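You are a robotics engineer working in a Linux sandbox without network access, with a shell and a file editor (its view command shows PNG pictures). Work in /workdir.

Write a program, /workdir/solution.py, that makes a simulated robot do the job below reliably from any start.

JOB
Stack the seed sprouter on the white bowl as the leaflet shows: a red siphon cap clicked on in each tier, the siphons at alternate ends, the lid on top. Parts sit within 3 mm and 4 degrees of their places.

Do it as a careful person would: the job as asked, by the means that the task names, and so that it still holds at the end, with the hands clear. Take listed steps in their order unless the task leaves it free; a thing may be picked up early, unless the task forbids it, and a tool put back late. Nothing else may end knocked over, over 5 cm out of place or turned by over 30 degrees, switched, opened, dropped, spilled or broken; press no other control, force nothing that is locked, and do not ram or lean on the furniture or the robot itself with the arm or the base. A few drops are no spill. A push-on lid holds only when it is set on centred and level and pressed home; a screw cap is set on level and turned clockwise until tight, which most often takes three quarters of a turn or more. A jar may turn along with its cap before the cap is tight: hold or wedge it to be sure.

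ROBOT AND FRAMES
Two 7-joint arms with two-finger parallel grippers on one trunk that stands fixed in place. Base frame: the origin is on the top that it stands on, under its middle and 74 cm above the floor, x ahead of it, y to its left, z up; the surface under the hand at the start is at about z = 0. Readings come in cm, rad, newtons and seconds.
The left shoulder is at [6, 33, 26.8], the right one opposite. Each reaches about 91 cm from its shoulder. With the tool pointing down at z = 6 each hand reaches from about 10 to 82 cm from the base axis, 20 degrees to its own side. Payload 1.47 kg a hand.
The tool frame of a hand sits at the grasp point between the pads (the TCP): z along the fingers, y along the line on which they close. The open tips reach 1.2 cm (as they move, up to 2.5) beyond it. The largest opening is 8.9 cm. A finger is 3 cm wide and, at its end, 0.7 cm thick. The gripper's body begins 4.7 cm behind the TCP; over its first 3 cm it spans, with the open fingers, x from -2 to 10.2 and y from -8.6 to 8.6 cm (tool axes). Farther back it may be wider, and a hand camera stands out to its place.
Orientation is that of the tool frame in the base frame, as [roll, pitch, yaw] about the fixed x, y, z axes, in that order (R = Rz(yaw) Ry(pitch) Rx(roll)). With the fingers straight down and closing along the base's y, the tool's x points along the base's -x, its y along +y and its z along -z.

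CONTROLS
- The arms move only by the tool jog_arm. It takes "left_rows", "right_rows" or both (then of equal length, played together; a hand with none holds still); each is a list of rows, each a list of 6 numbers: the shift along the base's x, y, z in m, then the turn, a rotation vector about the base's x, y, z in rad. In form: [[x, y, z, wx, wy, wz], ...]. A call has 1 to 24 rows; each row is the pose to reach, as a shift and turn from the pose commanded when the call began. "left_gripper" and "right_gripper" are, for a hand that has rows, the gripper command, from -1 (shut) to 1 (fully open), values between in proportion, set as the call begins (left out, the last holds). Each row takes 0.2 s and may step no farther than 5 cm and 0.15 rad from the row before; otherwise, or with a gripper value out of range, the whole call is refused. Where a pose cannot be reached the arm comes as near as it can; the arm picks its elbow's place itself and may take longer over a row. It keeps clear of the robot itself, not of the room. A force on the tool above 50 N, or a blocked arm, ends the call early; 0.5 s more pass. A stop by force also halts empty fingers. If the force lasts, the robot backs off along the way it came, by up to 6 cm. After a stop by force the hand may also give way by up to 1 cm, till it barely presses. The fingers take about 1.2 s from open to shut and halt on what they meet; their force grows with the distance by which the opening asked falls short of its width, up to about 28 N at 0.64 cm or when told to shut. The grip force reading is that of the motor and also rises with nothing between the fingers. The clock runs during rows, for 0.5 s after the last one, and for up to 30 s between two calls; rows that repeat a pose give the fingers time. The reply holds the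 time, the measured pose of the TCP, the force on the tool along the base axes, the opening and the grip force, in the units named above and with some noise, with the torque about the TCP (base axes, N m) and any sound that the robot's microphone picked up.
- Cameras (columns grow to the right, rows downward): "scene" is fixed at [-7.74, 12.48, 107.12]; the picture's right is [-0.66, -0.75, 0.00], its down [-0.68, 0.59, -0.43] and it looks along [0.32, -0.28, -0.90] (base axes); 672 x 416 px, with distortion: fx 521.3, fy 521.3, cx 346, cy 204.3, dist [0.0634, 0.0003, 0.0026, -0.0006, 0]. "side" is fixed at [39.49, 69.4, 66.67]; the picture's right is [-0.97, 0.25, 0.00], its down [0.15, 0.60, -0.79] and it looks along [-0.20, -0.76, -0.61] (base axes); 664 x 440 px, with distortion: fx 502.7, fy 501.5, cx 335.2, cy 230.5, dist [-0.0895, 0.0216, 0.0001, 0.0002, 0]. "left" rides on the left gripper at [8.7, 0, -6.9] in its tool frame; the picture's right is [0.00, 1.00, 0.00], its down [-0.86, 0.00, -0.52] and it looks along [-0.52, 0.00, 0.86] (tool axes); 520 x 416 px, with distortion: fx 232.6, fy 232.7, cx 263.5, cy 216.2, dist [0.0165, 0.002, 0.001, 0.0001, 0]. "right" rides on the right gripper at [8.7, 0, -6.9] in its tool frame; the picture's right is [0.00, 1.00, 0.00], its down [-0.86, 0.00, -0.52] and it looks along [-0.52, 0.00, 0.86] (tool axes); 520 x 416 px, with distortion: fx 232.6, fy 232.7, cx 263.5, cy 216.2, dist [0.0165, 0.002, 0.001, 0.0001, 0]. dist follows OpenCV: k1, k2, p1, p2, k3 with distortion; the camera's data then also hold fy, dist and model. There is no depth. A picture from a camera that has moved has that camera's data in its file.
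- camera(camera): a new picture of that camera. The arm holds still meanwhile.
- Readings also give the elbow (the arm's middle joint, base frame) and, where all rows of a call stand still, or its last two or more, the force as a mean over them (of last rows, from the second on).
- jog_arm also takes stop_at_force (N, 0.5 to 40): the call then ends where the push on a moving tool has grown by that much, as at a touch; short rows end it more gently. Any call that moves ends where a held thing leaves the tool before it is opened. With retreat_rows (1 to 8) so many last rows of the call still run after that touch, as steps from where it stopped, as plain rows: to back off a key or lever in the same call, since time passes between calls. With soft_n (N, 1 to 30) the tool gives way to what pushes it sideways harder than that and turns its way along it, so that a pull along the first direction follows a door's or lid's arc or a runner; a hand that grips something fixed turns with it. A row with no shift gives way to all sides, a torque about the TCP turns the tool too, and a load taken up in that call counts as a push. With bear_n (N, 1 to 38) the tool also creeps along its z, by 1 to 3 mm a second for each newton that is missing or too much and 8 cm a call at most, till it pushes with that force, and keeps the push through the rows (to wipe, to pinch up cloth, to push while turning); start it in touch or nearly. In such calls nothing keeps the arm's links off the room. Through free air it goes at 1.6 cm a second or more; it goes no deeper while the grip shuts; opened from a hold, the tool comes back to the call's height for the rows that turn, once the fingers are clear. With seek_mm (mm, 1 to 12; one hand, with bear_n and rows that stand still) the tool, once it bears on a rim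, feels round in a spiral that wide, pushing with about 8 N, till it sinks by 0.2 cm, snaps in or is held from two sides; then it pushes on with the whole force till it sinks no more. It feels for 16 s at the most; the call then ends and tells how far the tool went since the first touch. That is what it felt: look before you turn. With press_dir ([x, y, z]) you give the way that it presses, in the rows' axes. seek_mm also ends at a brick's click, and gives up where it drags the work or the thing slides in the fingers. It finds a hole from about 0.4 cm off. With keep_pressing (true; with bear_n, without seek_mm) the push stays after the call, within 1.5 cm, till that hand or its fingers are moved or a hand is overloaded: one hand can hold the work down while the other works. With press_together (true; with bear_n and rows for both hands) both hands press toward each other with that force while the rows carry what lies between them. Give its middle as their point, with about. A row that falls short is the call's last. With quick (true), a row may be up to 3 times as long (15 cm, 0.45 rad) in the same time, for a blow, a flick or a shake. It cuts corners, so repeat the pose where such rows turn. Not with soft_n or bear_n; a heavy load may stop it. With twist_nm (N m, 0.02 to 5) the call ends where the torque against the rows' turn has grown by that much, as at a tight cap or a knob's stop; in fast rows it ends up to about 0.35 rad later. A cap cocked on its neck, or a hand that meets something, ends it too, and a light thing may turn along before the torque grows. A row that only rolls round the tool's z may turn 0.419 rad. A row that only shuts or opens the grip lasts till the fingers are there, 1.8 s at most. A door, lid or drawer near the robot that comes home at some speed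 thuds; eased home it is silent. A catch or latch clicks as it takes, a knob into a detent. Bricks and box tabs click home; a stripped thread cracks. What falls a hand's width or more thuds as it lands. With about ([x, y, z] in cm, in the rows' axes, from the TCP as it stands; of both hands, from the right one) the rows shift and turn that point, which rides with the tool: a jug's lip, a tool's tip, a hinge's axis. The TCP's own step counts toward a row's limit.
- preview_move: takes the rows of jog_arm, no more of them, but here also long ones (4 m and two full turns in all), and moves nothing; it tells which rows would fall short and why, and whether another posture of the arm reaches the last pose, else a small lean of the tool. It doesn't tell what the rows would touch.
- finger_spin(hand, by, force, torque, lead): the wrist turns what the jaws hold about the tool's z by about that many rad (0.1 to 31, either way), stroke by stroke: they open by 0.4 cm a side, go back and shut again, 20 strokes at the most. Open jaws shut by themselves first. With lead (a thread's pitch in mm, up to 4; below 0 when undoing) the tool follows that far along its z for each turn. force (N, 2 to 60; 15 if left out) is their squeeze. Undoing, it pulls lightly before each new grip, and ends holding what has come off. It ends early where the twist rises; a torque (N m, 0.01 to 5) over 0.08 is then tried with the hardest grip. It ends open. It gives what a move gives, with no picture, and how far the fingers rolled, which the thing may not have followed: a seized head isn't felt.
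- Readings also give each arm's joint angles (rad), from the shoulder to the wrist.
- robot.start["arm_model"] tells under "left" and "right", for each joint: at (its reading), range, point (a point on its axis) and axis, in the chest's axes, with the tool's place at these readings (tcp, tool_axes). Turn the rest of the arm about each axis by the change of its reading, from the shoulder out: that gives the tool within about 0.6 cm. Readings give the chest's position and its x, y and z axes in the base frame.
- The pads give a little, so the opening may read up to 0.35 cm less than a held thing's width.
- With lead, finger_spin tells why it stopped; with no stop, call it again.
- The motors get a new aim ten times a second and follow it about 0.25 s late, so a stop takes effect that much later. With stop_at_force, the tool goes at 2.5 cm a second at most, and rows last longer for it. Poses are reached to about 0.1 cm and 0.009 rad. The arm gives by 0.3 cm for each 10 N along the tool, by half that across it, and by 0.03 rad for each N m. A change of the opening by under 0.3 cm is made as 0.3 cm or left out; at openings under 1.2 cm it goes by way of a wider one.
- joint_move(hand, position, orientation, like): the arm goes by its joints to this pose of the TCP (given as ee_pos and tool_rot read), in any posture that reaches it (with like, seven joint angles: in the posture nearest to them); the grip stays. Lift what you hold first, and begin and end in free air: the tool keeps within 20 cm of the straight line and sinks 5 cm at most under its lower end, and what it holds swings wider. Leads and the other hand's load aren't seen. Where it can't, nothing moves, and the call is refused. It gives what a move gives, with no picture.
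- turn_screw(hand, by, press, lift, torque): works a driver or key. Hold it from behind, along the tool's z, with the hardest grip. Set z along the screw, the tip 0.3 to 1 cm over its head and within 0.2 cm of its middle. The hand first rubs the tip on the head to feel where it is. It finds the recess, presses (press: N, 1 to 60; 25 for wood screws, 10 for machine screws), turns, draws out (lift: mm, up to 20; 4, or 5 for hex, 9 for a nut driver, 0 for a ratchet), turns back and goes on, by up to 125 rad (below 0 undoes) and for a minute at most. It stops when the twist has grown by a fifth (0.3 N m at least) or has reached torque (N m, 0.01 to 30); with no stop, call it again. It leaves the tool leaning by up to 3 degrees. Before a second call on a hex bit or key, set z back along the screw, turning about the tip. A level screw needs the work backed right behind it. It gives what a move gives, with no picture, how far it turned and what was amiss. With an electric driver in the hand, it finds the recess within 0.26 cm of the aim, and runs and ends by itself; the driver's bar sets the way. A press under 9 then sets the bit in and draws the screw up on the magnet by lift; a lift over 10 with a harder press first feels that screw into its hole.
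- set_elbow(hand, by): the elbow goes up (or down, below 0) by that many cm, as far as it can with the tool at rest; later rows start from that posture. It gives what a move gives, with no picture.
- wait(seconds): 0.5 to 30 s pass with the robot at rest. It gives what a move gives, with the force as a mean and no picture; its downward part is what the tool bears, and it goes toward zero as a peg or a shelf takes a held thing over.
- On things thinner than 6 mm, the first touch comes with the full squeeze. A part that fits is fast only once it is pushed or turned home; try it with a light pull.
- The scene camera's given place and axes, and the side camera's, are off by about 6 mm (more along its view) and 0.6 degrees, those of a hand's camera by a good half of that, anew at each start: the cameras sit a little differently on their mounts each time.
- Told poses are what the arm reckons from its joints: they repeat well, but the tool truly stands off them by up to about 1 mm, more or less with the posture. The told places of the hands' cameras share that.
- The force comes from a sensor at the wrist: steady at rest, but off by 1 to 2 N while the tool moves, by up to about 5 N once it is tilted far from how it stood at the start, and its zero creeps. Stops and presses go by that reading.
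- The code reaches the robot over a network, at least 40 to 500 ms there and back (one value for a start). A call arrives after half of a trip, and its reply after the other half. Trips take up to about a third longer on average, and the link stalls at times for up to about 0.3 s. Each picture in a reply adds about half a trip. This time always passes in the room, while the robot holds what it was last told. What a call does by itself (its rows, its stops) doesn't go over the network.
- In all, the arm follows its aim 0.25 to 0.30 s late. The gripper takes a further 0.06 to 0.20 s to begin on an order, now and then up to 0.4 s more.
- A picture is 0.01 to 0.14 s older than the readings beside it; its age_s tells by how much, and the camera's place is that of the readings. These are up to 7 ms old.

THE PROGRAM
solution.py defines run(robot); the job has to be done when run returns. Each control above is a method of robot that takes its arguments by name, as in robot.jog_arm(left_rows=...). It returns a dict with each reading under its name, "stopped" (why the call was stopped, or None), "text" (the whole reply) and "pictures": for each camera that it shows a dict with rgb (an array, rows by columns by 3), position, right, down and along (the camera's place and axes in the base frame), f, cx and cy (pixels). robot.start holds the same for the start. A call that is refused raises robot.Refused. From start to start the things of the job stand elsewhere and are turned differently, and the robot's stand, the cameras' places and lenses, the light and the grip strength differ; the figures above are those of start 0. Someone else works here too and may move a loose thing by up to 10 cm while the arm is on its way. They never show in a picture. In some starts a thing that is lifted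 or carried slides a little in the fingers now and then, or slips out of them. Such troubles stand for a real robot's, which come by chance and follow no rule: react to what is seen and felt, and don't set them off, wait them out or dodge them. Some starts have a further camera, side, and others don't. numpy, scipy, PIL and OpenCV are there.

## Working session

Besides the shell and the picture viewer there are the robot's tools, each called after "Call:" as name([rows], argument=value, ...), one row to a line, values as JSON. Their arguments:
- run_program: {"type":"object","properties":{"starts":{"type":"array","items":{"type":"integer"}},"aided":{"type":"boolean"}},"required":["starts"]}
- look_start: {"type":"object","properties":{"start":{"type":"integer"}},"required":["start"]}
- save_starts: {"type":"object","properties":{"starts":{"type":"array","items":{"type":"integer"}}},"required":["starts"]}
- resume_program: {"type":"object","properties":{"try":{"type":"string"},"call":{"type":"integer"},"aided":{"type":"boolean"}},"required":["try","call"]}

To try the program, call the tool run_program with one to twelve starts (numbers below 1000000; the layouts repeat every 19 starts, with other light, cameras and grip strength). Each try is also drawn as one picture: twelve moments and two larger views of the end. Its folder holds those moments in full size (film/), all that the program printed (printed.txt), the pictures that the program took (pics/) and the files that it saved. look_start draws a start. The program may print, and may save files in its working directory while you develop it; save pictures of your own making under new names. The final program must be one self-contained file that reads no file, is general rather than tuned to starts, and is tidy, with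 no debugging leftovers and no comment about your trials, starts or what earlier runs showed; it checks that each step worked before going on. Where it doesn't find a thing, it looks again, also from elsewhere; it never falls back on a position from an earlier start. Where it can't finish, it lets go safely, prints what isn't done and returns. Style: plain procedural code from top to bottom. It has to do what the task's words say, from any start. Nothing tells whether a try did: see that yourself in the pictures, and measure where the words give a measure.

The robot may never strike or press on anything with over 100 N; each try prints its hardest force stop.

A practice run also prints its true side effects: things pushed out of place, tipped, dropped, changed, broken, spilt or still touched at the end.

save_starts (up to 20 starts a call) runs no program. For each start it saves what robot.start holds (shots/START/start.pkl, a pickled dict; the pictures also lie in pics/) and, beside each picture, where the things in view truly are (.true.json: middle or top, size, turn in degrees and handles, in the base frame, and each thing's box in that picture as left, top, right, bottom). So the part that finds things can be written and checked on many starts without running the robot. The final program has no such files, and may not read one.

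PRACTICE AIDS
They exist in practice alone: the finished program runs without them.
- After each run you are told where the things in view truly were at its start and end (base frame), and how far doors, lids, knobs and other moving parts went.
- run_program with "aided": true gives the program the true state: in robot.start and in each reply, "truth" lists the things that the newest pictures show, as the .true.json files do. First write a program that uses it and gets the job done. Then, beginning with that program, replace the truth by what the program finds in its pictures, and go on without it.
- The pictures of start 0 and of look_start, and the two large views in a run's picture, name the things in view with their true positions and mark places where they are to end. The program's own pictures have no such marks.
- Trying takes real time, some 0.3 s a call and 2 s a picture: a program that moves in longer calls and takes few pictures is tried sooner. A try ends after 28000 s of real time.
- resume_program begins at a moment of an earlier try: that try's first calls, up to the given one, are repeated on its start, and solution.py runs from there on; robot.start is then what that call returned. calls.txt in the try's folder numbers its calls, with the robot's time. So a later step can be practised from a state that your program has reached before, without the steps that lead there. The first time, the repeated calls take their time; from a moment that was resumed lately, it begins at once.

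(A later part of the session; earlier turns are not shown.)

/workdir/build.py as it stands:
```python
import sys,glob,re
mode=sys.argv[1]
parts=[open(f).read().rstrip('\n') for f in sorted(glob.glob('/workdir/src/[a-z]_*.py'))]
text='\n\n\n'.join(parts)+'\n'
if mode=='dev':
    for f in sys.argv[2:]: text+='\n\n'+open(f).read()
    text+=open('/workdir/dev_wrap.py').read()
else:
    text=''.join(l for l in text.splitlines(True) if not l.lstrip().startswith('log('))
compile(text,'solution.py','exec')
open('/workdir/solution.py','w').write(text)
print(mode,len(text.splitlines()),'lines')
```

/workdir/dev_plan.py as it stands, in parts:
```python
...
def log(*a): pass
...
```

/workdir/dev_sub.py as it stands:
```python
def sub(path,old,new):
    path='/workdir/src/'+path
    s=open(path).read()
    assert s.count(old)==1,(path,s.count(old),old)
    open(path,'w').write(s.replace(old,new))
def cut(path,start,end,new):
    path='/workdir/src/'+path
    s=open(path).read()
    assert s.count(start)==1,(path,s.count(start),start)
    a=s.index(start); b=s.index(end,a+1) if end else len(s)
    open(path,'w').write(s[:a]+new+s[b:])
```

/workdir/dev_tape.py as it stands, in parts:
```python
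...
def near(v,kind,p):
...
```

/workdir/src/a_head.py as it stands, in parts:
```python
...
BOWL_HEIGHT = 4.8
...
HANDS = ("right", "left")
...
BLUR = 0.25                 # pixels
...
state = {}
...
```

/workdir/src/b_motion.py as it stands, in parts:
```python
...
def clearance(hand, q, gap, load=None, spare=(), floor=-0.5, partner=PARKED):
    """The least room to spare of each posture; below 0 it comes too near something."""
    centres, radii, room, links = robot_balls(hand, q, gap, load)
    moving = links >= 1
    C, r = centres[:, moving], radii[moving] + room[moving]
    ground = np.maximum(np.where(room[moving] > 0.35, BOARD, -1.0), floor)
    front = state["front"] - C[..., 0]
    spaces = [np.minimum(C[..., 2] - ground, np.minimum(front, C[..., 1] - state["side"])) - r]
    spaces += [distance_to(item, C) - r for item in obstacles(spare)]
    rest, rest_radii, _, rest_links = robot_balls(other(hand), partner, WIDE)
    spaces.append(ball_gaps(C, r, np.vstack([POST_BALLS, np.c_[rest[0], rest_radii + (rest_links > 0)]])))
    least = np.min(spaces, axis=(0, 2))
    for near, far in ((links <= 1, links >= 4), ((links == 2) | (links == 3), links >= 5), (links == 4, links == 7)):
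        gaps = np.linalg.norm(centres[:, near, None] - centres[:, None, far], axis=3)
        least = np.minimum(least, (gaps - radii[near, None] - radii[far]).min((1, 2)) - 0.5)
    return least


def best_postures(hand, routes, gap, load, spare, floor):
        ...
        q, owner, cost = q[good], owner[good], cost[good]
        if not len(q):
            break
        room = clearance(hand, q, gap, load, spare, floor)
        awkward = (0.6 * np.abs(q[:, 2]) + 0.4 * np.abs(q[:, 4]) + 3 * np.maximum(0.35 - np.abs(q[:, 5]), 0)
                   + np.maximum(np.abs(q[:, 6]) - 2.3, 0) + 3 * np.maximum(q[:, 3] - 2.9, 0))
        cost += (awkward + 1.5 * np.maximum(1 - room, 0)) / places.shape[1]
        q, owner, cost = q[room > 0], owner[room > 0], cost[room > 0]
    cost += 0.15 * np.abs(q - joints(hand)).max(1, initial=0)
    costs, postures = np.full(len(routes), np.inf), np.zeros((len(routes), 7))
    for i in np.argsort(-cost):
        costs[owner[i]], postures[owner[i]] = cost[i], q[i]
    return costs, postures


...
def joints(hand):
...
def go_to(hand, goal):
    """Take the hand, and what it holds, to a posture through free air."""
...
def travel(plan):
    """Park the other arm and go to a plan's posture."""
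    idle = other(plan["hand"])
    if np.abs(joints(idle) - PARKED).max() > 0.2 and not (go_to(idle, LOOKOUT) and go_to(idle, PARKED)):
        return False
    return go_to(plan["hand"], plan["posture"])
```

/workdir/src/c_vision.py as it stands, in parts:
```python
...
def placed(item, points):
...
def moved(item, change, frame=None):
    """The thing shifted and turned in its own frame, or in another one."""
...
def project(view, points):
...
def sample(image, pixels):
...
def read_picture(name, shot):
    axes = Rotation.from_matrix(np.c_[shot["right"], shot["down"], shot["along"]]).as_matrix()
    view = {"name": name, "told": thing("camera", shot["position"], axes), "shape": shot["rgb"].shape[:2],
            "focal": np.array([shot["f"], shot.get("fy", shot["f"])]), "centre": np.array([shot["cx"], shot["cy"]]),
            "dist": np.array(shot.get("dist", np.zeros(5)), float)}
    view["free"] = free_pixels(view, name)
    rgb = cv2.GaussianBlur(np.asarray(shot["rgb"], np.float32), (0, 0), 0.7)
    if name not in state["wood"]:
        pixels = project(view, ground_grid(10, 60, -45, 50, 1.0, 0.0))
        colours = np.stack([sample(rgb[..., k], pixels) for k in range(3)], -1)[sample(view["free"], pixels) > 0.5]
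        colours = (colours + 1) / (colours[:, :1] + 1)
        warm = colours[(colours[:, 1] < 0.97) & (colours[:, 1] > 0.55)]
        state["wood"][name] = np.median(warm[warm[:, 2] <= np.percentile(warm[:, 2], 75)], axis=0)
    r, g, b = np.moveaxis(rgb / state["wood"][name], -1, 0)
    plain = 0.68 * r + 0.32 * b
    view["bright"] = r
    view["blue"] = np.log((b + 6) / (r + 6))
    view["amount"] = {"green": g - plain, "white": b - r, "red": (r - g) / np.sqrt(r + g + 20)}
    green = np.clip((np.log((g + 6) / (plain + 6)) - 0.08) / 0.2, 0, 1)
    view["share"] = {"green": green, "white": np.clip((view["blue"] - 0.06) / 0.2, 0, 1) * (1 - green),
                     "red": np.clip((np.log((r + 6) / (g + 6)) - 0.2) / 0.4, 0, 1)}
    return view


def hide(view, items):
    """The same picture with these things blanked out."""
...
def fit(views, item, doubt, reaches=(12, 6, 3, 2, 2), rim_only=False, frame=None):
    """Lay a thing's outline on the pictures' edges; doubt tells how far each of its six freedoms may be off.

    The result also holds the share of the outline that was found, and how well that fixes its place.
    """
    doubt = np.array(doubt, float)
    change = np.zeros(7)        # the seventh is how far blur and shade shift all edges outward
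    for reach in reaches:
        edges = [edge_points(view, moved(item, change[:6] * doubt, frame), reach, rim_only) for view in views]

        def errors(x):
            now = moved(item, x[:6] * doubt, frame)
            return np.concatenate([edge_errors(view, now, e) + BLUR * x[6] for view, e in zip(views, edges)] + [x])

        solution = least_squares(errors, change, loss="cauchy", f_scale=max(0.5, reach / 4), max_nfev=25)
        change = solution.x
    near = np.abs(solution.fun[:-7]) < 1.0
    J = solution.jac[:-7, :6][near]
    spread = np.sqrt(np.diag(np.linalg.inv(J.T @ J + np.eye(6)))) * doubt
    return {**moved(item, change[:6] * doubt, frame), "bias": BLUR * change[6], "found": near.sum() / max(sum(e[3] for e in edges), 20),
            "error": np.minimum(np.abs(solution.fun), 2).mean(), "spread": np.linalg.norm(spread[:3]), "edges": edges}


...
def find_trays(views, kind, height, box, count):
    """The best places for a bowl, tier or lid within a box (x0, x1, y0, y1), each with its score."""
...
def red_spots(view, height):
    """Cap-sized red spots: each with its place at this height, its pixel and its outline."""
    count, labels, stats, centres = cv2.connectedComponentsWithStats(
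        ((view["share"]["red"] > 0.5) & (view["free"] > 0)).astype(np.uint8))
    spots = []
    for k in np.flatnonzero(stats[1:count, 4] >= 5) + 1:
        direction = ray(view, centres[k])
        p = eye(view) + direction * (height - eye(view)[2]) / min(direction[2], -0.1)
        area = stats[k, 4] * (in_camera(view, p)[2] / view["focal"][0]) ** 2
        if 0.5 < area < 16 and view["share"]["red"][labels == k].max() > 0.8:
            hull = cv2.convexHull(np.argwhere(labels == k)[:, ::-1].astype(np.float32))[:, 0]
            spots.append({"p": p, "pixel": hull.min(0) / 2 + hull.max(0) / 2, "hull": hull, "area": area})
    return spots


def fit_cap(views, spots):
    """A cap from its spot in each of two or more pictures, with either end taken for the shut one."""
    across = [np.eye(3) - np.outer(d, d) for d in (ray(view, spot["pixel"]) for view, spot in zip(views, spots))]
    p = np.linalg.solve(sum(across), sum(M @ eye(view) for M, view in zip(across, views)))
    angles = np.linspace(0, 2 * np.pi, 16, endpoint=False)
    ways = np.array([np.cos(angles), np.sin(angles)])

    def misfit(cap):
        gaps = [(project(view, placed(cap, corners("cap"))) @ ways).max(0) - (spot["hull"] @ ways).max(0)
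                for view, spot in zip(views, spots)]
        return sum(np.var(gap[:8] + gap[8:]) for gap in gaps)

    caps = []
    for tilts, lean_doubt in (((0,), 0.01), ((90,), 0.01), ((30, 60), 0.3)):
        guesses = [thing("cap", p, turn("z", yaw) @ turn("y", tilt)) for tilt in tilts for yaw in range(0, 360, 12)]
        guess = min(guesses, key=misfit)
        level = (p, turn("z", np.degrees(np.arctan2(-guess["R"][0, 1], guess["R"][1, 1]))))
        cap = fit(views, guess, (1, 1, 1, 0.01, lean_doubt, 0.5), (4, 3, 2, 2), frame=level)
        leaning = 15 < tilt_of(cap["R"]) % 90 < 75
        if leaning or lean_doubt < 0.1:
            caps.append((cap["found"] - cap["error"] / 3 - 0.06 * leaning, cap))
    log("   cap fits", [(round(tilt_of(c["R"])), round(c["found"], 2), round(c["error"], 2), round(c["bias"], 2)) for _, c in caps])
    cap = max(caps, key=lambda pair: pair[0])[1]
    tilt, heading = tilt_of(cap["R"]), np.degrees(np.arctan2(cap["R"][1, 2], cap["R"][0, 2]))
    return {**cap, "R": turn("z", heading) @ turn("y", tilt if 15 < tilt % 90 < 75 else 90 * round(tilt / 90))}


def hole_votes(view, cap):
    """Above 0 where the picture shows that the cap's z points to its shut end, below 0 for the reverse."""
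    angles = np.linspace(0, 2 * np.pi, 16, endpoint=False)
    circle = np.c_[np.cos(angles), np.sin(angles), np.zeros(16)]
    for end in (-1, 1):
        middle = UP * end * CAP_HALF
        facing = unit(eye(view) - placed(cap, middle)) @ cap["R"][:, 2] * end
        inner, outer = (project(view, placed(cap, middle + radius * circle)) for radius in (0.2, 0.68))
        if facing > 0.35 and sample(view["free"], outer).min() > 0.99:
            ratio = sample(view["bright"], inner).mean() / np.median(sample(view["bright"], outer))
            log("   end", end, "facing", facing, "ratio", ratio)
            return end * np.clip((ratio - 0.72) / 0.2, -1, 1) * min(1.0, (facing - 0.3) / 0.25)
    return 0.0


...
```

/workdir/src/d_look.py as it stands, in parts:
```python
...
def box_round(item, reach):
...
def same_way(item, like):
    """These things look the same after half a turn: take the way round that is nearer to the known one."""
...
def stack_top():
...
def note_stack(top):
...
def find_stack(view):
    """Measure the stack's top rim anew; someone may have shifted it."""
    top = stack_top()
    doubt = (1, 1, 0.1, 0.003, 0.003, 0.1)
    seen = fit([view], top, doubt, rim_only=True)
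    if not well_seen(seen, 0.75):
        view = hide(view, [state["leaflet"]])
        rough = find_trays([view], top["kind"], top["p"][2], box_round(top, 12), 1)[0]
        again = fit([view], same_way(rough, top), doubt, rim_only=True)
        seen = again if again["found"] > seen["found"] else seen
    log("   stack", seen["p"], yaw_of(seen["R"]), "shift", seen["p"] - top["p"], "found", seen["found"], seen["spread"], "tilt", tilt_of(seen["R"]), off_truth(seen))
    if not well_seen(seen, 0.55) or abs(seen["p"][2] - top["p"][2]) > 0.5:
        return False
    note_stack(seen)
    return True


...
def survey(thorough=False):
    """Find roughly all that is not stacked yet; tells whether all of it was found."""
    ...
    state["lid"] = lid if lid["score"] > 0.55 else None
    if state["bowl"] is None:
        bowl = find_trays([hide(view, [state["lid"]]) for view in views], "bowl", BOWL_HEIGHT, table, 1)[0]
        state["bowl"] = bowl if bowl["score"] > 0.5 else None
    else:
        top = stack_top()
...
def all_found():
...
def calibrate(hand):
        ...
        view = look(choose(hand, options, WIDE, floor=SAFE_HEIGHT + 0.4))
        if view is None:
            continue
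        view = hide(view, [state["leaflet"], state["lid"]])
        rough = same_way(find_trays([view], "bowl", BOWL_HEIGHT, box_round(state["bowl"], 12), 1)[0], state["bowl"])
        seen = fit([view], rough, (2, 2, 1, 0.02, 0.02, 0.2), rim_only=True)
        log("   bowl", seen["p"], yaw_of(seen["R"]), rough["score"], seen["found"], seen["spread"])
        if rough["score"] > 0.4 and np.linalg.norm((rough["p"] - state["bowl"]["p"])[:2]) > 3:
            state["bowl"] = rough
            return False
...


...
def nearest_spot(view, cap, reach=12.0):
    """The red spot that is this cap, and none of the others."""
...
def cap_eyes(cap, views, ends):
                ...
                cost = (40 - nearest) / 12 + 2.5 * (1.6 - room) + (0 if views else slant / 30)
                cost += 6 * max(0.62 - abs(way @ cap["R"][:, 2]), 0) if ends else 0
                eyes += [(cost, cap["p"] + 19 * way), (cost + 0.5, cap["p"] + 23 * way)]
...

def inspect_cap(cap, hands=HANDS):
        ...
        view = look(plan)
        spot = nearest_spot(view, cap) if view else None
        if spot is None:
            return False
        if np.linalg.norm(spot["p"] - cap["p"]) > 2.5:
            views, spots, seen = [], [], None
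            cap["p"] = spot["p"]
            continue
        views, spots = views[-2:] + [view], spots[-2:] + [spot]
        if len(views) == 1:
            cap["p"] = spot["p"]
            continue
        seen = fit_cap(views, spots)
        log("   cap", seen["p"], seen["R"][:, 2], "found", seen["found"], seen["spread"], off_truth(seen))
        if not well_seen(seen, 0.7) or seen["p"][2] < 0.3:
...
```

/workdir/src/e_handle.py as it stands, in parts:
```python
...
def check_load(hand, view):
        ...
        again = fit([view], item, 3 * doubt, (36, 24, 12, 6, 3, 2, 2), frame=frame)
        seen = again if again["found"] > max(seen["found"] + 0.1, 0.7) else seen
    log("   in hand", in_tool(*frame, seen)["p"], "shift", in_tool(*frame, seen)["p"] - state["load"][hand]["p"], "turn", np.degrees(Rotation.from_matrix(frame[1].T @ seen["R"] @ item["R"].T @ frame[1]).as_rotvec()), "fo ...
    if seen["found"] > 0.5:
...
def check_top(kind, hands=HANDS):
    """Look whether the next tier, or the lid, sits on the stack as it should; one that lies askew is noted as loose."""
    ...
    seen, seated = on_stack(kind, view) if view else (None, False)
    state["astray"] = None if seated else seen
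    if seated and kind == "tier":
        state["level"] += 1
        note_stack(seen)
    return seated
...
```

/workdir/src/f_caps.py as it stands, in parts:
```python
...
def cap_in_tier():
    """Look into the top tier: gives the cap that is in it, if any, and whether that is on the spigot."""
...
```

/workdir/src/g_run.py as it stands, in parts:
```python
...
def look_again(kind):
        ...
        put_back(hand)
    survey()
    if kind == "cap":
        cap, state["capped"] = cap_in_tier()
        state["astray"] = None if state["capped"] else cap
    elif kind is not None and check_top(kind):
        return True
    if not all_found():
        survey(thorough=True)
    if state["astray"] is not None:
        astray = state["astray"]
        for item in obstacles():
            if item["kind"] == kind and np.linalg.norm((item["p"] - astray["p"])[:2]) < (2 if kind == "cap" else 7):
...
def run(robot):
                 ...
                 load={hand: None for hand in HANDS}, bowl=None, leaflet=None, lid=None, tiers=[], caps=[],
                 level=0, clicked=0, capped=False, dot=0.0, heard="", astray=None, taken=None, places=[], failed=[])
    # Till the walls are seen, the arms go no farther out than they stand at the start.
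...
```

```bash
cd /workdir && python - <<'E'
from dev_sub import *
sub('c_vision.py','np.clip((np.log((r + 6) / (g + 6)) - 0.2) / 0.4, 0, 1)','np.clip((np.log((r + 6) / (g + 6)) - 0.1) / 0.4, 0, 1)')
sub('c_vision.py','((view["share"]["red"] > 0.5) & (view["free"] > 0))','((view["share"]["red"] > 0.7) & (view["free"] > 0))')
sub('c_vision.py','view["share"]["red"][labels == k].max() > 0.8','view["share"]["red"][labels == k].max() > 0.99')
sub('c_vision.py','''    return {**moved(item, change[:6] * doubt, frame), "bias": BLUR * change[6], "found": near.sum() / max(sum(e[3] for e in edges), 20),
            "error": np.minimum(np.abs(solution.fun), 2).mean(), "spread": np.linalg.norm(spread[:3]), "edges": edges}''',
'''    return {**moved(item, change[:6] * doubt, frame), "found": near.sum() / max(sum(e[3] for e in edges), 20),
            "error": np.minimum(np.abs(solution.fun), 2).mean(), "spread": np.linalg.norm(spread[:3]), "edges": edges}''')
sub('c_vision.py',', round(c["error"], 2), round(c["bias"], 2))',', round(c["error"], 2))')
cut('c_vision.py','        inner, outer = (project(view, placed(cap, middle + radius * circle))','    return 0.0','''        inner, outer = (project(view, placed(cap, middle + radius * circle)) for radius in (0.15, 0.64))
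        hidden = sample(view["free"], outer).min() < 0.99 or np.median(sample(view["share"]["red"], outer)) < 0.3
        if facing > 0.35 and not hidden:
            ratio = sample(view["bright"], inner).mean() / np.percentile(sample(view["bright"], outer), 25)
            log("   end", end, "facing", facing, "ratio", ratio)
            return end * np.clip((ratio - 0.87) / 0.12, -1, 1) * min(1.0, (facing - 0.3) / 0.3)
''')
sub('b_motion.py','''    for near, far in ((links <= 1, links >= 4), ((links == 2) | (links == 3), links >= 5), (links == 4, links == 7)):
        gaps = np.linalg.norm(centres[:, near, None] - centres[:, None, far], axis=3)
        least = np.minimum(least, (gaps - radii[near, None] - radii[far]).min((1, 2)) - 0.5)''',
'''    for near, far, margin in ((links <= 1, links >= 4, 2.6), ((links == 2) | (links == 3), links >= 5, 0.5),
                              (links == 4, links == 7, 0.5)):
        gaps = np.linalg.norm(centres[:, near, None] - centres[:, None, far], axis=3)
        least = np.minimum(least, (gaps - radii[near, None] - radii[far]).min((1, 2)) - margin)''')
sub('b_motion.py','''    cost += 0.15 * np.abs(q - joints(hand)).max(1, initial=0)
''','''    cost += 0.15 * np.abs(q - joints(hand)).max(1, initial=0)
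    for posture in state["unreached"][hand]:
        cost += 3.0 * (np.abs(q - posture).max(1, initial=0) < 0.25)
''')
sub('b_motion.py','''    return go_to(plan["hand"], plan["posture"])''','''    if go_to(plan["hand"], plan["posture"]):
        return True
    state["unreached"][plan["hand"]].append(plan["posture"])
    return False''')
sub('g_run.py','''taken=None, places=[], failed=[])''','''taken=None, places=[], failed=[],
                 unreached={hand: [] for hand in HANDS})''')
sub('d_look.py','''    else:
        top = stack_top()
        rough = find_trays(views, top["kind"], top["p"][2], box_round(top, 11), 1)[0]
        if rough["score"] > 0.6 and np.linalg.norm(rough["p"] - top["p"]) > 3:
            note_stack(same_way(rough, top))
''','')
sub('d_look.py','''        spot = nearest_spot(view, cap) if view else None
        if spot is None:
            return False
        if np.linalg.norm(spot["p"] - cap["p"]) > 2.5:
            views, spots, seen = [], [], None
''','''        if view is None:
            continue
        spot = nearest_spot(view, cap)
        if spot is None:
            return False
        if np.linalg.norm(spot["p"] - cap["p"]) > 2.5:
            views, spots, seen = [], [], None
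''')
sub('d_look.py','''        views, spots = views[-2:] + [view], spots[-2:] + [spot]
''','''        views, spots = views + [view], spots + [spot]
''')
sub('d_look.py','''        seen = fit_cap(views, spots)
''','''        seen = fit_cap(views[-3:], spots[-3:])
''')
sub('d_look.py','6 * max(0.62 - abs(way @ cap["R"][:, 2]), 0)','8 * max(0.72 - abs(way @ cap["R"][:, 2]), 0)')
sub('e_handle.py','''        seen = again if again["found"] > max(seen["found"] + 0.1, 0.7) else seen
''','''        far = item["kind"] == "cap" and np.linalg.norm(again["p"] - item["p"]) > 1.2
        seen = again if again["found"] > max(seen["found"] + 0.15, 0.75) and not far else seen
''')
sub('e_handle.py','''    state["astray"] = None if seated else seen
''','''    state["astray"] = None if seated else seen
    if view and seen is None:
        find_stack(view)
''')
sub('g_run.py','''    survey()
    if kind == "cap":
        cap, state["capped"] = cap_in_tier()
        state["astray"] = None if state["capped"] else cap
    elif kind is not None and check_top(kind):
        return True
    if not all_found():
        survey(thorough=True)
''','''    if kind == "cap":
        cap, state["capped"] = cap_in_tier()
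        state["astray"] = None if state["capped"] else cap
    elif kind is None:
        state["bowl"] = None
    elif check_top(kind):
        return True
    if not survey():
        survey(thorough=True)
''')
E
cat dev_plan.py
```

```text
from dev_env import *
import dev_env
def log(*a): pass
dev_env.log=log
def setq(hand,q):
    state['read'][hand+'_joint angles']=list(q); state['read'][other(hand)+'_joint angles']=list(PARKED)
def go(plan,load=None,gap=3):
    h=plan['hand']
    if np.abs(joints(h)-PARKED).max()<0.2: pass
    state['read'][other(h)+'_joint angles']=list(PARKED)
    t=time.time(); path=find_path(h,plan['posture'],gap,load)
    setq(h,plan['posture'])
    return 'NOPATH' if path is None else len(path)
def sim(s):
    setup(s); state.update(failed=[],places=[],clicked=0,astray=None)
    setq('right',LOOKOUT); out=[]; t0=time.time()
    for level in range(3):
        caps=np.mean([c['p'] for c in state['caps']],0)
        t=min(state['tiers'],key=lambda t:np.linalg.norm(t['p']-caps))
        pl=cheapest(tray_plan(t,h) for h in HANDS)
        if not pl: out.append('T:FAIL'); 
        else:
            a=go(pl); forget(t)
            p2=choose(pl['hand'],seat_options(pl['load']),0.3,spare=stack_parts()); b=go(p2,pl['load'],0.3)
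            out.append('T%s%.1f(%s,%s)'%(pl['hand'][0],pl['cost'],a,b))
        forget(t); state['places'].append({**t,'p':t['p']-UP*4}); state['level']+=1
        cap=min(state['caps'],key=lambda c:np.linalg.norm(c['p']-stack_top()['p']))
        txt='C%d:'%round(tilt_of(cap['R']))
        for k in range(4):
            pl=cheapest(direct_plan(cap,h) for h in HANDS) or cheapest(regrasp_plan(cap,h) for h in HANDS)
            if not pl: txt+='FAIL'; break
            a=go(pl); forget(cap)
            if 'then' not in pl: txt+='D%s%.1f(%s)'%(pl['hand'][0],pl['cost'],a); break
            p2=set_down_plan(pl['hand'],pl['load'],pl['then'],[]); b=go(p2,pl['load'],1.7)
            lean=np.degrees(np.arctan2(pl['route'][0][1][2,0],-pl['route'][0][1][2,2]))
            txt+='%s%s[%.0f>%d%s]%.1f(%s,%s) '%('S' if pl['stands'] else 'L',pl['hand'][0],lean,pl['then'],'e' if 'slack' in pl else '',pl['cost'],a,b)
            p,R=p2['route'][0]; cap=thing('cap',p+R@pl['load']['p'],R@pl['load']['R']); state['caps'].append(cap)
        forget(cap); out.append(txt)
    pl=cheapest(tray_plan(state['lid'],h) for h in HANDS)
    out.append('Lid%s%.1f(%s)'%(pl['hand'][0],pl['cost'],go(pl)) if pl else 'Lid:FAIL')
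    print(s,' | '.join(out),'%.0fs'%(time.time()-t0),flush=True)
if __name__=='__main__':
    for s in map(int,sys.argv[1:]): sim(s)
```

```bash
cd /workdir && python - <<'E'
from dev_sub import *
sub('g_run.py','''    elif kind is None:
        state["bowl"] = None
    elif check_top(kind):''','''    elif kind is not None and check_top(kind):''')
sub('d_look.py','''    if state["bowl"] is None:
        bowl = find_trays([hide(view, [state["lid"]]) for view in views], "bowl", BOWL_HEIGHT, table, 1)[0]
        state["bowl"] = bowl if bowl["score"] > 0.5 else None
''','''    if state["level"] == 0 and state["astray"] is None:
        bowl = find_trays([hide(view, [state["lid"]]) for view in views], "bowl", BOWL_HEIGHT, table, 1)[0]
        if bowl["score"] > 0.5 and (state["bowl"] is None or np.linalg.norm(bowl["p"] - state["bowl"]["p"]) > 3):
            state["bowl"] = same_way(bowl, state["bowl"] or bowl)
''')
E
sed -i "s/state.update(failed=\[\],places=\[\],clicked=0,astray=None)/state.update(failed=[],places=[],clicked=0,astray=None,unreached={'left':[],'right':[]})/" dev_plan.py
(python dev_plan.py 0 1 2 3 4 5 6 7 8 9 > v/p1.txt 2>&1 &) ; python dev_plan.py 10 11 12 13 14 15 16 17 18 > v/p2.txt 2>&1; sleep 20; cat v/p1.txt v/p2.txt; python build.py dev
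```

```text
0 Tr0.8(1,1) | C0:Dl1.6(1) | Tl0.5(1,2) | C90:Sl[60>-30]1.9(2,3) Dl0.4(1) | Tl0.4(1,1) | C90:Ll[-20>-20e]7.2(1,1) Sl[-30>60]2.0(1,3) Dl0.6(3) | Lidr1.0(1) 2s
1 Tr0.7(1,1) | C90:Lr[0>0]4.8(1,1) Sr[50>-40]2.6(2,2) Dr0.3(1) | Tr0.5(1,1) | C0:Dl1.2(1) | Tl0.6(2,1) | C90:Sl[50>-40]2.2(1,3) Dl0.5(1) | Lidr1.1(1) 2s
2 Tr0.2(1,1) | C90:Sl[60>-30]2.5(1,3) Dl0.3(2) | Tl0.4(1,2) | C90:Ll[0>0]4.5(1,1) Sl[60>-30]1.8(3,3) Dl0.4(1) | Tl0.4(1,1) | C180:Ll[-30>60]6.2(1,3) Sl[-30>60]1.7(3,3) Dl0.7(3) | Lidr1.0(1) 2s
3 Tr0.9(1,1) | C90:Lr[0>0]5.3(1,1) Sr[-30>60]2.0(1,3) Dr0.8(3) | Tr0.6(2,2) | C0:Dl1.1(1) | Tl0.3(2,1) | C90:Sl[-30>60]2.9(2,3) Dl0.4(3) | Lidr1.0(1) 2s
4 Tr0.3(1,1) | C90:Sl[-30>60]2.4(1,2) Dl0.7(3) | Tl0.5(1,2) | C90:Sl[-30>60]1.9(1,3) Dl0.7(3) | Tl0.8(1,2) | C180:Ll[-30>60]6.5(1,2) Sl[-30>60]1.7(3,3) Dl1.0(3) | Lidl0.3(1) 2s
5 Tr0.5(1,1) | C0:Dr0.3(1) | Tr0.3(1,1) | C90:Sr[-30>60]2.5(3,3) Dr0.5(3) | Tl1.5(1,2) | C90:Sl[-30>60]2.1(2,3) Dl0.7(3) | Lidr0.9(1) 1s
6 Tr0.4(1,1) | C90:Sr[-30>60]2.2(2,3) Dr0.5(3) | Tr0.5(2,1) | C90:Sr[-30>60]1.7(2,3) Dr0.5(3) | Tr0.2(1,1) | C90:Sr[-30>60]1.8(1,1) Dr0.5(3) | Lidr0.7(1) 2s
7 Tr0.6(1,1) | C90:Lr[0>0]5.1(2,1) Sr[60>-30]2.6(3,3) Dr0.4(1) | Tr0.3(1,2) | C0:Dl1.2(1) | Tl0.5(2,1) | C90:Sl[-30>60]2.5(2,3) Dl0.7(3) | Lidr0.9(1) 2s
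8 Tr0.4(2,1) | C90:Lr[0>0]4.9(1,1) Sr[-30>60]2.8(1,2) Dr0.5(3) | Tr0.5(1,1) | C0:Dl1.1(1) | Tl1.0(1,1) | C90:Sl[-30>60]2.9(1,4) Dl0.7(3) | Lidl0.5(3) 2s
9 Tr0.4(1,1) | C90:Sr[-30>60]2.0(2,3) Dr0.5(3) | Tr0.6(2,2) | C90:Sr[-30>60]2.2(3,2) Dr0.4(3) | Tr0.4(1,1) | C90:Ll[0>0]5.9(2,1) Sl[60>-30]1.4(3,3) Dl0.3(1) | Lidr0.9(1) 2s
10 Tr0.3(1,1) | C0:Dl1.2(1) | Tl0.4(1,1) | C90:Ll[0>0]4.5(1,1) Sl[-30>60]2.3(1,2) Dl0.8(2) | Tr1.0(1,1) | C90:FAIL | Lidr0.6(1) 2s
11 Tr0.5(2,1) | C90:Lr[0>0]4.2(1,1) Sr[-30>60]2.0(1,2) Dr0.6(2) | Tr0.6(1,2) | C0:Dl1.1(1) | Tl0.5(1,2) | C90:Ll[-30>-30]6.7(1,1) Sl[60>-30]2.1(3,3) Dl0.8(1) | Lidl0.5(3) 2s
12 Tr0.3(1,1) | C0:Dl1.1(1) | Tl0.5(1,1) | C0:Dl0.3(1) | Tl0.3(2,1) | C121:Ll[0>-31]5.6(1,2) Sl[50>-40]2.6(3,2) Dl0.4(1) | Lidl0.5(2) 1s
13 Tr0.9(1,1) | C0:Dr0.7(1) | Tr0.7(1,1) | C90:Sl[-30>60]2.7(1,2) Dl0.5(3) | Tl0.3(1,1) | C90:Sl[-30>60]2.5(2,3) Dl0.5(3) | Lidl0.5(1) 1s
14 Tr0.4(1,1) | C90:Sr[-30>60]2.2(2,2) Dr0.7(3) | Tr0.9(1,1) | C0:Dl1.2(1) | Tl0.4(1,1) | C90:Sl[-30>60]2.2(1,3) Dl0.7(3) | Lidr1.0(1) 1s
15 Tr0.5(1,1) | C90:Sr[60>-30]2.0(3,2) Dr0.3(1) | Tr0.6(1,2) | C90:Lr[-15>-15]5.1(2,1) Sr[-40>50]2.6(2,3) Dr0.5(3) | Tl1.1(1,1) | C90:Sl[-30>60]2.4(1,3) Dl1.8(2) | Lidl0.5(1) 2s
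16 Tr0.9(1,1) | C90:Sl[-30>60]3.3(1,3) Dl0.5(3) | Tl0.7(1,1) | C0:Dl0.4(1) | Tl0.3(1,2) | C90:Sr[-30>60]2.9(1,3) Dr0.7(3) | Lidr0.3(3) 2s
17 Tr0.8(1,1) | C90:Lr[0>0]4.3(1,1) Sr[-30>60]2.0(1,3) Dr0.7(3) | Tr0.5(1,2) | C0:Dl1.2(1) | Tl0.7(2,1) | C90:Ll[-15>-15]5.8(1,1) Sl[50>-40]2.2(3,4) Dl0.5(1) | Lidr1.0(1) 2s
18 Tr0.3(1,1) | C90:Sl[-30>60]3.2(1,5) Dl0.6(3) | Tr1.3(1,1) | C0:Dl1.1(1) | Tl1.0(1,1) | C90:Lr[-30>-30]6.8(1,1) Sr[60>-30]1.9(3,2) Dr0.3(1) | Lidr0.7(1) 2s
dev 1830 lines
```

Call:
run_program(starts=[5,20,23,38], aided=true)

```text
start 5: the program ran to its end; ended at 696 s after 498 calls; force stops 0; side effects: none; picture: runs/015_start5/film.png
truly, at the start (base frame, cm): drip bowl middle [36.8, 4.9, 2.4], turned -73.0 degrees; sprouting tier middle [33.8, 25.0, 2.9], turned 169.0 degrees; sprouting tier middle [44.7, 39.6, 2.9], turned 170.0 degrees; sprouting tier middle [39.9, -12.8, 2.9], turned 0.0 degrees; sprouter lid middle [42.4, -30.6, 2.4], turned 69.0 degrees; siphon cap middle [27.7, -13.4, 2.0], turned -90.0 degrees; siphon cap middle [30.8, -20.3, 1.8], turned 79.0 degrees; siphon cap middle [22.1, -29.7, 0.8], turned 57.0 degrees; sprouter leaflet middle [63.2, 1.0, 13.3], turned -91.0 degrees; siphon board middle [36.9, -19.4, 0.5], turned -90.0 degrees; tray board middle [39.0, 30.6, 0.5], turned -100.0 degrees
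truly, at the end (base frame, cm): drip bowl middle [36.8, 4.8, 2.4], turned -72.0 degrees; sprouting tier middle [36.8, 4.8, 9.6], turned 108.0 degrees; sprouting tier middle [36.7, 4.9, 13.0], turned -72.0 degrees; sprouting tier middle [36.8, 4.8, 6.2], turned -72.0 degrees; sprouter lid middle [36.7, 4.9, 15.9], turned 108.0 degrees; siphon cap middle [38.3, 0.2, 6.1], turned -79.0 degrees; siphon cap middle [35.3, 9.4, 9.5], turned 12.0 degrees; tray board middle [39.0, 30.6, 0.5], turned -100.0 degrees; siphon board middle [36.9, -19.4, 0.5], turned -90.0 degrees
m stopped in row 4 (left hand): it sank and bears again, or is held from two sides; the commanded pose is now the measured one
[433 608s]   seek [ 0.22  0.2  -0.15] [-1.3  0.1  1.1]
[439 615s]    stack [36.96  4.49 15.05] -71.15 shift [ 0.16 -0.07  0.03] found 1.0 0.02 tilt 0.16 ERR [ 0.06 -0.1   0.05] yaw -0 tilt 0
[443 621s]    lowered [ 0.03 -0.02  0.69] [-0.6 -0.2  0.6] True
[444 622s]    press [38.6  -0.16 16.66] [-0.8  0.2  3.5] 
[445 623s]    press [38.62 -0.15 16.67] [-1.7  0.5  6.7] 
[446 624s]    press [38.63 -0.16 16.66] [-2.1  2.3 10. ] 
[447 625s]    press [38.63 -0.16 16.65] [-2.5  2.3 13. ] 
[448 626s]    press [38.64 -0.17 16.64] [-3.7  3.6 16.6] 
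[449 627s]    press [38.64 -0.16 16.64] [-3.7  2.9 17.8] 
[450 628s]    press [38.65 -0.15 16.63] [-3.7  2.2 20. ] 
[451 629s]    press [38.63 -0.14 16.62] [-2.4  1.9 22.5] 
[452 629s]    HEARD ['heard: snap'] snap
[452 630s]    press [38.58 -0.12 16.51] [-3.7  3.2 25.4] snap
[456 635s]    stack [36.74  4.78 15.08] -71.56 shift [-0.22  0.29  0.03] found 1.0 0.03 tilt 0.03 ERR [ 0.04 -0.12  0.08] yaw 0 tilt 0
[456 635s]   cap in tier [ 4.83  0.01 -1.8 ] 2.03
[456 635s] STEP close_lid 0 level 3
[459 639s] REFUSED right [-0.01 -0.7   0.    1.7   0.    2.   -0.  ] [ 0.17 -0.47  0.09  2.9  -0.19  0.57  0.94]
[463 644s]    lid [ 42.48 -30.74   1.9 ] 68.74 tilt 0.44 shift [ 0.08 -0.04  0.1 ] found 1.0 0.04 ERR [ 0.09 -0.14  0.05] yaw -0 tilt 0
[463 644s]   grip ('right', 0.9436176774920098, array([0.  , 0.  , 2.85]), array([ 0.06, -0.14, -0.  ,  2.58, -0.  ,  0.71,  0.43]))
[470 655s]    lid [ 42.47 -30.51   1.69] 68.76 tilt 0.19 shift [-0.01  0.22 -0.21] found 0.99 0.04 ERR [ 0.08  0.09 -0.16] yaw -0 tilt 0
[474 663s]    lowered [-0.04 -0.01 -0.02] [-1.1 -0.1 -0.1] False
[475 664s]    shut 2.36 [-1.3  0.  -0.1] [0.   0.   2.85]
[480 671s]    in hand [ 0.02 -0.11  2.94] shift [ 0.02 -0.11  0.09] turn [-0.05 -0.07 -0.18] found 0.72 0.04 ERR [-0.    0.11 -0.22] yaw 1 tilt 0
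[480 671s]    stack [36.76  4.98 14.87] -71.48 shift [ 0.02  0.2  -0.21] found 1.0 0.03 tilt 0.02 ERR [ 0.06  0.08 -0.13] yaw 1 tilt 0
[486 678s]    in hand [ 0.06 -0.1   2.9 ] shift [ 0.05  0.01 -0.04] turn [ 0.01 -0.28 -0.06] found 0.93 0.04 ERR [ 0.02  0.1  -0.1 ] yaw 1 tilt 0
[490 685s]    lowered [0.01 0.04 0.37] [-1.   0.   0.5] True
[490 685s]   nest -0.03 [-0.04, -0.17, 0.01]
[495 690s]   on stack lid [-0.04 -0.01  0.03] yaw -0.53 tilt 0.53 found 0.97 0.04 ERR [ 0.04  0.12 -0.15] yaw 180 tilt 0
The sprouter is stacked.
cpu 16.2

start 20: the program ran to its end; ended at 808 s after 523 calls; force stops 0; side effects: none; picture: runs/015_start20/film.png
truly, at the start (base frame, cm): drip bowl middle [32.2, 5.1, 2.4], turned -122.0 degrees; sprouting tier middle [34.6, 23.4, 2.9], turned -3.0 degrees; sprouting tier middle [35.3, 36.6, 2.9], turned -3.0 degrees; sprouting tier middle [34.9, -12.8, 2.9], turned 0.0 degrees; sprouter lid middle [40.2, -32.7, 2.3], turned 108.0 degrees; siphon cap middle [22.9, -10.2, 1.8], turned -130.0 degrees; siphon cap middle [22.7, -19.4, 2.0], turned -90.0 degrees; siphon cap middle [26.9, -23.8, 1.8], turned -1.0 degrees; siphon board middle [31.9, -19.4, 0.5], turned -90.0 degrees; sprouter leaflet middle [57.8, 2.4, 13.3], turned -88.0 degrees; tray board middle [35.0, 30.0, 0.5], turned -93.0 degrees
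truly, at the end (base frame, cm): drip bowl middle [32.5, 4.9, 2.4], turned -125.0 degrees; sprouting tier middle [32.5, 5.0, 9.6], turned 54.0 degrees; sprouting tier middle [32.6, 5.0, 13.0], turned -126.0 degrees; sprouting tier middle [32.5, 4.9, 6.2], turned -126.0 degrees; sprouter lid middle [32.7, 5.1, 15.9], turned -126.0 degrees; siphon cap middle [29.7, 1.0, 6.1], turned 39.0 degrees; siphon cap middle [35.3, 8.9, 9.5], turned 4.0 degrees; siphon cap middle [29.8, 1.2, 12.9], turned -124.0 degrees; tray board middle [35.0, 30.0, 0.5], turned -93.0 degrees; siphon board middle [31.9, -19.4, 0.5], turned -90.0 degrees
2.43  4.99 14.9 ] -125.63 shift [ 0.17 -0.05 -0.03] found 1.0 0.02 tilt 0.07 ERR [ 0.03 -0.01 -0.1 ] yaw 0 tilt 0
[460 716s]   cap in tier [ 4.84 -0.01 -1.8 ] 2.36
[467 726s] survey ('lid', array([ 40. , -32.5,   1.8]), 0.99) ('tier', array([ 40. , -32.5,   4.9]), 0.65) ('tier', array([  6. , -32.5,   4.9]), 0.47) ('tier', array([ 6. , 32.7,  4.9]), 0.43) ('tier', array([32.8,  6.7,  4.9]), 0.43) ('tier', array([ 52.4, -14.1,   4.9]), 0.38) caps [] bowl [32.43  4.99  4.7 ] -53.5 66.0
[467 726s] STEP fit_siphon 2 level 3
[472 734s]    stack [32.43  4.97 14.89] -125.63 shift [ 0.   -0.03 -0.01] found 1.0 0.02 tilt 0.05 ERR [ 0.03 -0.04 -0.11] yaw 0 tilt 0
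[472 734s]   cap in tier [ 4.84  0.01 -1.8 ] 2.36
[472 734s] STEP close_lid 0 level 3
[475 738s]    lid [ 40.23 -32.63   1.53] 107.94 tilt 6.41 shift [ 0.23 -0.13 -0.27] found 1.0 0.03 ERR [ 0.03  0.01 -0.23] yaw -0 tilt 6
[475 738s]   grip ('right', 0.43036971644927585, array([-0.  , -0.  ,  2.85]), array([-0.06, -0.24,  0.01,  2.65,  0.17,  0.74, -0.49]))
[479 744s]    lid [ 40.24 -32.69   1.64] 107.9 tilt 6.73 shift [ 0.   -0.06  0.11] found 1.0 0.04 ERR [ 0.04 -0.05 -0.12] yaw -0 tilt 6
[484 754s]    lowered [ 0.   -0.02 -0.01] [-0.2  0.5  0.2] False
[485 756s]    shut 2.37 [-0.5  0.3  0.4] [0.02 0.   2.84]
[490 763s]    in hand [-0.04 -0.05  2.83] shift [-0.06 -0.05 -0.  ] turn [-1.37 -0.57 -0.32] found 0.66 0.04 ERR [ 0.02 -0.07 -0.08] yaw -0 tilt 1
[490 763s]    stack [32.43  4.99 14.87] -125.59 shift [ 0.01  0.02 -0.01] found 1.0 0.03 tilt 0.01 ERR [ 0.03 -0.01 -0.13] yaw 0 tilt 0
[496 770s]    in hand [ 0.04 -0.02  2.7 ] shift [ 0.08  0.03 -0.13] turn [ 0.12 -0.45 -0.06] found 0.84 0.04 ERR [-0.1  -0.02  0.03] yaw 0 tilt 1
[501 778s]    lowered [0.06 0.06 0.63] [-0.4 -0.1 -0.2] True
[501 778s]   nest 0.23 [0.0, -0.03, 0.0]
[505 781s]    in hand [-0.1  -0.04  2.84] shift [-0.14 -0.01  0.14] turn [-0.02 -0.14  0.05] found 0.67 0.04 ERR [ 0.03 -0.07 -0.07] yaw 0 tilt 1
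[505 781s]    stack [32.6   5.01 14.86] -125.81 shift [ 0.17  0.02 -0.01] found 1.0 0.03 tilt 0.01 ERR [ 0.1   0.01 -0.14] yaw 0 tilt 0
[511 789s]    in hand [ 0.01 -0.04  2.74] shift [ 0.11  0.   -0.1 ] turn [ 0.2  -0.38  0.04] found 0.85 0.04 ERR [-0.01  0.    0.01] yaw -0 tilt 1
[516 796s]    lowered [-0.04  0.04  0.6 ] [-0.6 -0.2  1. ] True
[516 796s]   nest 0.2 [0.05, -0.12, 0.0]
[521 803s]   on stack lid [-0.12  0.12 -0.  ] yaw -0.31 tilt 0.33 found 0.95 0.06 ERR [ 0.07 -0.06 -0.19] yaw -0 tilt 0
The sprouter is stacked.
cpu 16.7

start 23: the program ran to its end; ended at 1183 s after 850 calls; force stops 0; side effects: none; picture: runs/015_start23/film.png
truly, at the start (base frame, cm): drip bowl middle [33.4, 5.2, 2.4], turned 113.0 degrees; sprouting tier middle [37.0, 22.6, 2.9], turned -2.0 degrees; sprouting tier middle [41.7, 40.7, 2.9], turned 73.0 degrees; sprouting tier middle [39.9, -12.8, 2.9], turned 0.0 degrees; sprouter lid middle [42.6, -28.3, 2.4], turned -82.0 degrees; siphon cap middle [27.6, -9.3, 1.8], turned -87.0 degrees; siphon cap middle [29.5, -17.8, 1.8], turned -26.0 degrees; siphon cap middle [23.1, -21.6, 1.1], turned -171.0 degrees; sprouter leaflet middle [62.5, 13.1, 13.3], turned -92.0 degrees; tray board middle [37.3, 29.2, 0.5], turned -92.0 degrees; siphon board middle [36.9, -19.4, 0.5], turned -90.0 degrees
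truly, at the end (base frame, cm): drip bowl middle [33.4, 5.2, 2.4], turned 113.0 degrees; sprouting tier middle [33.3, 5.2, 9.6], turned -67.0 degrees; sprouting tier middle [33.3, 5.2, 13.0], turned 113.0 degrees; sprouting tier middle [33.3, 5.2, 6.2], turned 113.0 degrees; sprouter lid middle [42.6, -28.3, 2.4], turned -82.0 degrees; siphon cap middle [31.4, 9.6, 6.1], turned -107.0 degrees; siphon cap middle [35.2, 0.8, 9.5], turned 176.0 degrees; siphon cap middle [23.1, -21.6, 1.1], turned -171.0 degrees; tray board middle [37.3, 29.2, 0.5], turned -92.0 degrees; siphon board middle [36.9, -19.4, 0.5], turned -90.0 degrees; sprouter leaflet middle [62.5, 13.1, 13.3], turned -92.0 degrees
tier', array([34.4,  2.7,  4.9]), 0.44) ('tier', array([  6. , -32.5,   4.9]), 0.4) ('tier', array([ 7.2, 32.7,  4.9]), 0.36) ('tier', array([55.6, 29.5,  4.9]), 0.36) caps [array([ 23.27, -21.7 ,   1.5 ])] bowl [33.31  5.13  4.74] -53.5 66.0
[792 1098s] STEP fit_siphon 10 level 3
[800 1110s]    cap fits [(3, 0.88, 0.42), (90, 0.36, 0.69)]
[800 1110s]    cap [ 23.14 -21.45   1.28] [0. 0. 1.] found 0.88 0.07 ERR [0.04 0.15 0.18] yaw 0 tilt 180
[800 1110s]    end 1 facing 1.0 ratio 0.14
[800 1110s]    end 1 facing 0.81 ratio 0.4
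[800 1110s]   cap plan ('left', 11.42, False, 60, array([-0.45, -0.  ,  2.55]), array([ 0.5 , -0.  ,  0.87]), array([0.81, 0.37, 0.36, 2.12, 0.71, 0.46, 1.58]))
[804 1118s]    cap from hover [-0.09  0.03 -0.02] found 0.98 ERR [-0.05  0.18  0.16] yaw 0 tilt 180
[809 1127s]    lowered [-0.02 -0.02  0.53] [-0.1  0.1  0.4] True
[814 1132s]    stack [33.38  5.26 14.95] 113.36 shift [0.06 0.13 0.01] found 1.0 0.03 tilt 0.01 ERR [ 0.08  0.06 -0.05] yaw 0 tilt 0
[821 1142s] survey ('lid', array([ 42.4, -28.1,   1.8]), 0.96) ('tier', array([ 42.4, -28.1,   4.9]), 0.63) ('tier', array([33.6,  6.7,  4.9]), 0.45) ('tier', array([  6. , -32.5,   4.9]), 0.4) ('tier', array([55.6, 29.5,  4.9]), 0.37) ('tier', array([ 7.2, 32.7,  4.9]), 0.36) caps [array([ 23.23, -21.71,   1.5 ])] bowl [33.38  5.26  4.75] -53.5 66.0
[821 1142s] STEP fit_siphon 11 level 3
[829 1153s]    cap fits [(3, 0.89, 0.39), (90, 0.42, 0.6)]
[829 1153s]    cap [ 23.13 -21.45   1.35] [0. 0. 1.] found 0.89 0.06 ERR [0.03 0.15 0.25] yaw 0 tilt 180
[829 1153s]    end 1 facing 1.0 ratio 0.15
[829 1153s]    end 1 facing 0.81 ratio 0.36
[829 1153s]   cap plan ('left', 14.63, False, 60, array([-0.45,  0.  ,  2.55]), array([0.5 , 0.  , 0.87]), array([ 1.35,  1.14, -0.05,  0.65, -0.08,  1.86, -0.26]))
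[833 1159s]    cap from hover [-0.02 -0.16 -0.03] found 1.0 ERR [ 0.01 -0.01  0.22] yaw 0 tilt 180
[838 1168s]    lowered [-0.01  0.02  0.47] [-0.4  0.2  1.9] True
[843 1174s]    stack [33.31  5.27 14.9 ] 113.15 shift [-0.07  0.01 -0.05] found 1.0 0.03 tilt 0.03 ERR [ 0.01  0.07 -0.1 ] yaw 0 tilt 0
[850 1183s] survey ('lid', array([ 42.8, -28.5,   1.8]), 0.97) ('tier', array([ 42.8, -28.5,   4.9]), 0.64) ('tier', array([34.8,  3.1,  4.9]), 0.44) ('tier', array([  6. , -32.5,   4.9]), 0.4) ('tier', array([ 7.2, 32.7,  4.9]), 0.38) ('tier', array([55.6, 29.9,  4.9]), 0.37) caps [array([ 23.29, -21.67,   1.5 ])] bowl [33.31  5.27  4.7 ] -53.5 66.0
Not done: the cap of tier 3, the lid.
cpu 33.3

start 38: the program ran to its end; ended at 1375 s after 980 calls; force stops 0; side effects: none; picture: runs/015_start38/film.png
truly, at the start (base frame, cm): drip bowl middle [23.4, -9.1, 2.4], turned -172.0 degrees; sprouting tier middle [25.7, 9.5, 2.9], turned -138.0 degrees; sprouting tier middle [34.6, 24.0, 2.9], turned -13.0 degrees; sprouting tier middle [29.9, -27.8, 2.9], turned 0.0 degrees; sprouter lid middle [36.8, -45.2, 2.4], turned -164.0 degrees; siphon cap middle [17.7, -28.4, 2.0], turned -90.0 degrees; siphon cap middle [19.0, -32.3, 1.8], turned 22.0 degrees; siphon cap middle [16.7, -36.2, 1.8], turned 101.0 degrees; sprouter leaflet middle [51.9, -10.1, 13.3], turned -93.0 degrees; siphon board middle [26.9, -34.4, 0.5], turned -90.0 degrees; tray board middle [27.7, 14.5, 0.5], turned -102.0 degrees
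truly, at the end (base frame, cm): drip bowl middle [23.4, -9.1, 2.4], turned -172.0 degrees; sprouting tier middle [23.4, -8.9, 9.6], turned 8.0 degrees; sprouting tier middle [23.3, -9.0, 13.0], turned -172.0 degrees; sprouting tier middle [23.4, -9.0, 6.2], turned -172.0 degrees; sprouter lid middle [36.8, -45.2, 2.4], turned -164.0 degrees; siphon cap middle [28.1, -8.3, 9.5], turned -74.0 degrees; siphon cap middle [18.7, -9.7, 6.1], turned -7.0 degrees; siphon cap middle [16.8, -36.1, 1.7], turned 16.0 degrees; siphon board middle [26.9, -34.4, 0.5], turned -90.0 degrees; tray board middle [27.7, 14.5, 0.5], turned -102.0 degrees; sprouter leaflet middle [52.4, -9.9, 13.3], turned -94.0 degrees
68), (90, 0.98, 0.31)]
[941 1316s]    cap [ 16.73 -36.15   1.7 ] [ 0.27 -0.96  0.  ] found 0.98 0.03 ERR [-0.07 -0.05 -0.  ] yaw 0 tilt 90
[941 1316s]    end -1 facing 0.53 ratio 1.14
[941 1316s]    end 1 facing 0.37 ratio 0.53
[941 1316s]   cap plan ('left', 11.34, False, 25, array([-0.65,  0.  ,  2.1 ]), array([0., 1., 0.]), array([ 1.04,  1.04,  0.48,  0.98,  0.03,  1.18, -1.59]))
[943 1318s] REFUSED left [ 0.69  0.69  0.31  0.99  0.    1.4  -0.48] [ 1.04  1.04  0.48  0.98  0.03  1.18 -1.59]
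[946 1322s]    stack [23.21 -8.93 14.86] -171.78 shift [-0.01 -0.01 -0.  ] found 1.0 0.02 tilt 0.02 ERR [-0.09  0.07 -0.14] yaw 0 tilt 0
[952 1329s] survey ('lid', array([ 36.8, -45.3,   1.8]), 0.98) ('tier', array([ 36.8, -44.9,   4.9]), 0.65) ('tier', array([26. , -7.7,  4.9]), 0.49) ('tier', array([  6. , -32.5,   4.9]), 0.43) ('tier', array([ 6. , 32.7,  4.9]), 0.41) ('tier', array([50. ,  9.9,  4.9]), 0.39) caps [array([ 16.52, -36.32,   1.5 ])] bowl [23.21 -8.93  4.66] -63.5 65.0
[952 1329s] STEP fit_siphon 11 level 3
[960 1344s]    cap fits [(0, 0.25, 0.68), (90, 0.89, 0.37)]
[960 1344s]    cap [ 16.7  -36.11   1.73] [-0.27  0.96  0.  ] found 0.89 0.05 ERR [-0.1  -0.01  0.03] yaw 0 tilt 90
[964 1352s]    cap fits [(11, 0.54, 0.67), (90, 0.92, 0.34)]
[964 1352s]    cap [ 16.7  -36.09   1.73] [-0.28  0.96  0.  ] found 0.92 0.04 ERR [-0.1   0.01  0.03] yaw 0 tilt 90
[964 1352s]    end 1 facing 0.52 ratio 1.16
[968 1359s]    cap fits [(0, 0.31, 0.66), (90, 0.96, 0.31)]
[968 1359s]    cap [ 16.72 -36.14   1.74] [ 0.28 -0.96  0.  ] found 0.96 0.03 ERR [-0.08 -0.04  0.04] yaw 0 tilt 90
[968 1359s]    end -1 facing 0.53 ratio 1.16
[968 1359s]    end 1 facing 0.37 ratio 0.47
[968 1359s]   cap plan ('left', 11.39, False, 0, array([-0.9, -0. ,  1.8]), array([ 0., -1.,  0.]), array([ 1.25,  1.02,  0.31,  0.92, -0.28,  1.24,  1.8 ]))
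[969 1359s] REFUSED left [ 1.43  1.14 -0.32  0.59  0.32  1.57  0.2 ] [ 1.25  1.02  0.31  0.92 -0.28  1.24  1.8 ]
[974 1369s]    stack [23.23 -8.94 14.86] -171.78 shift [ 0.02 -0.01  0.  ] found 1.0 0.02 tilt 0.02 ERR [-0.07  0.06 -0.14] yaw 0 tilt 0
[980 1375s] survey ('lid', array([ 36.8, -45.3,   1.8]), 0.98) ('tier', array([ 36.8, -44.9,   4.9]), 0.66) ('tier', array([26. , -8.1,  4.9]), 0.48) ('tier', array([  6. , -32.5,   4.9]), 0.43) ('tier', array([ 6. , 32.7,  4.9]), 0.4) ('tier', array([49.6,  9.9,  4.9]), 0.39) caps [array([ 16.56, -36.31,   1.5 ])] bowl [23.23 -8.94  4.66] -63.5 65.0
Not done: the cap of tier 3, the lid.
cpu 52.7
```

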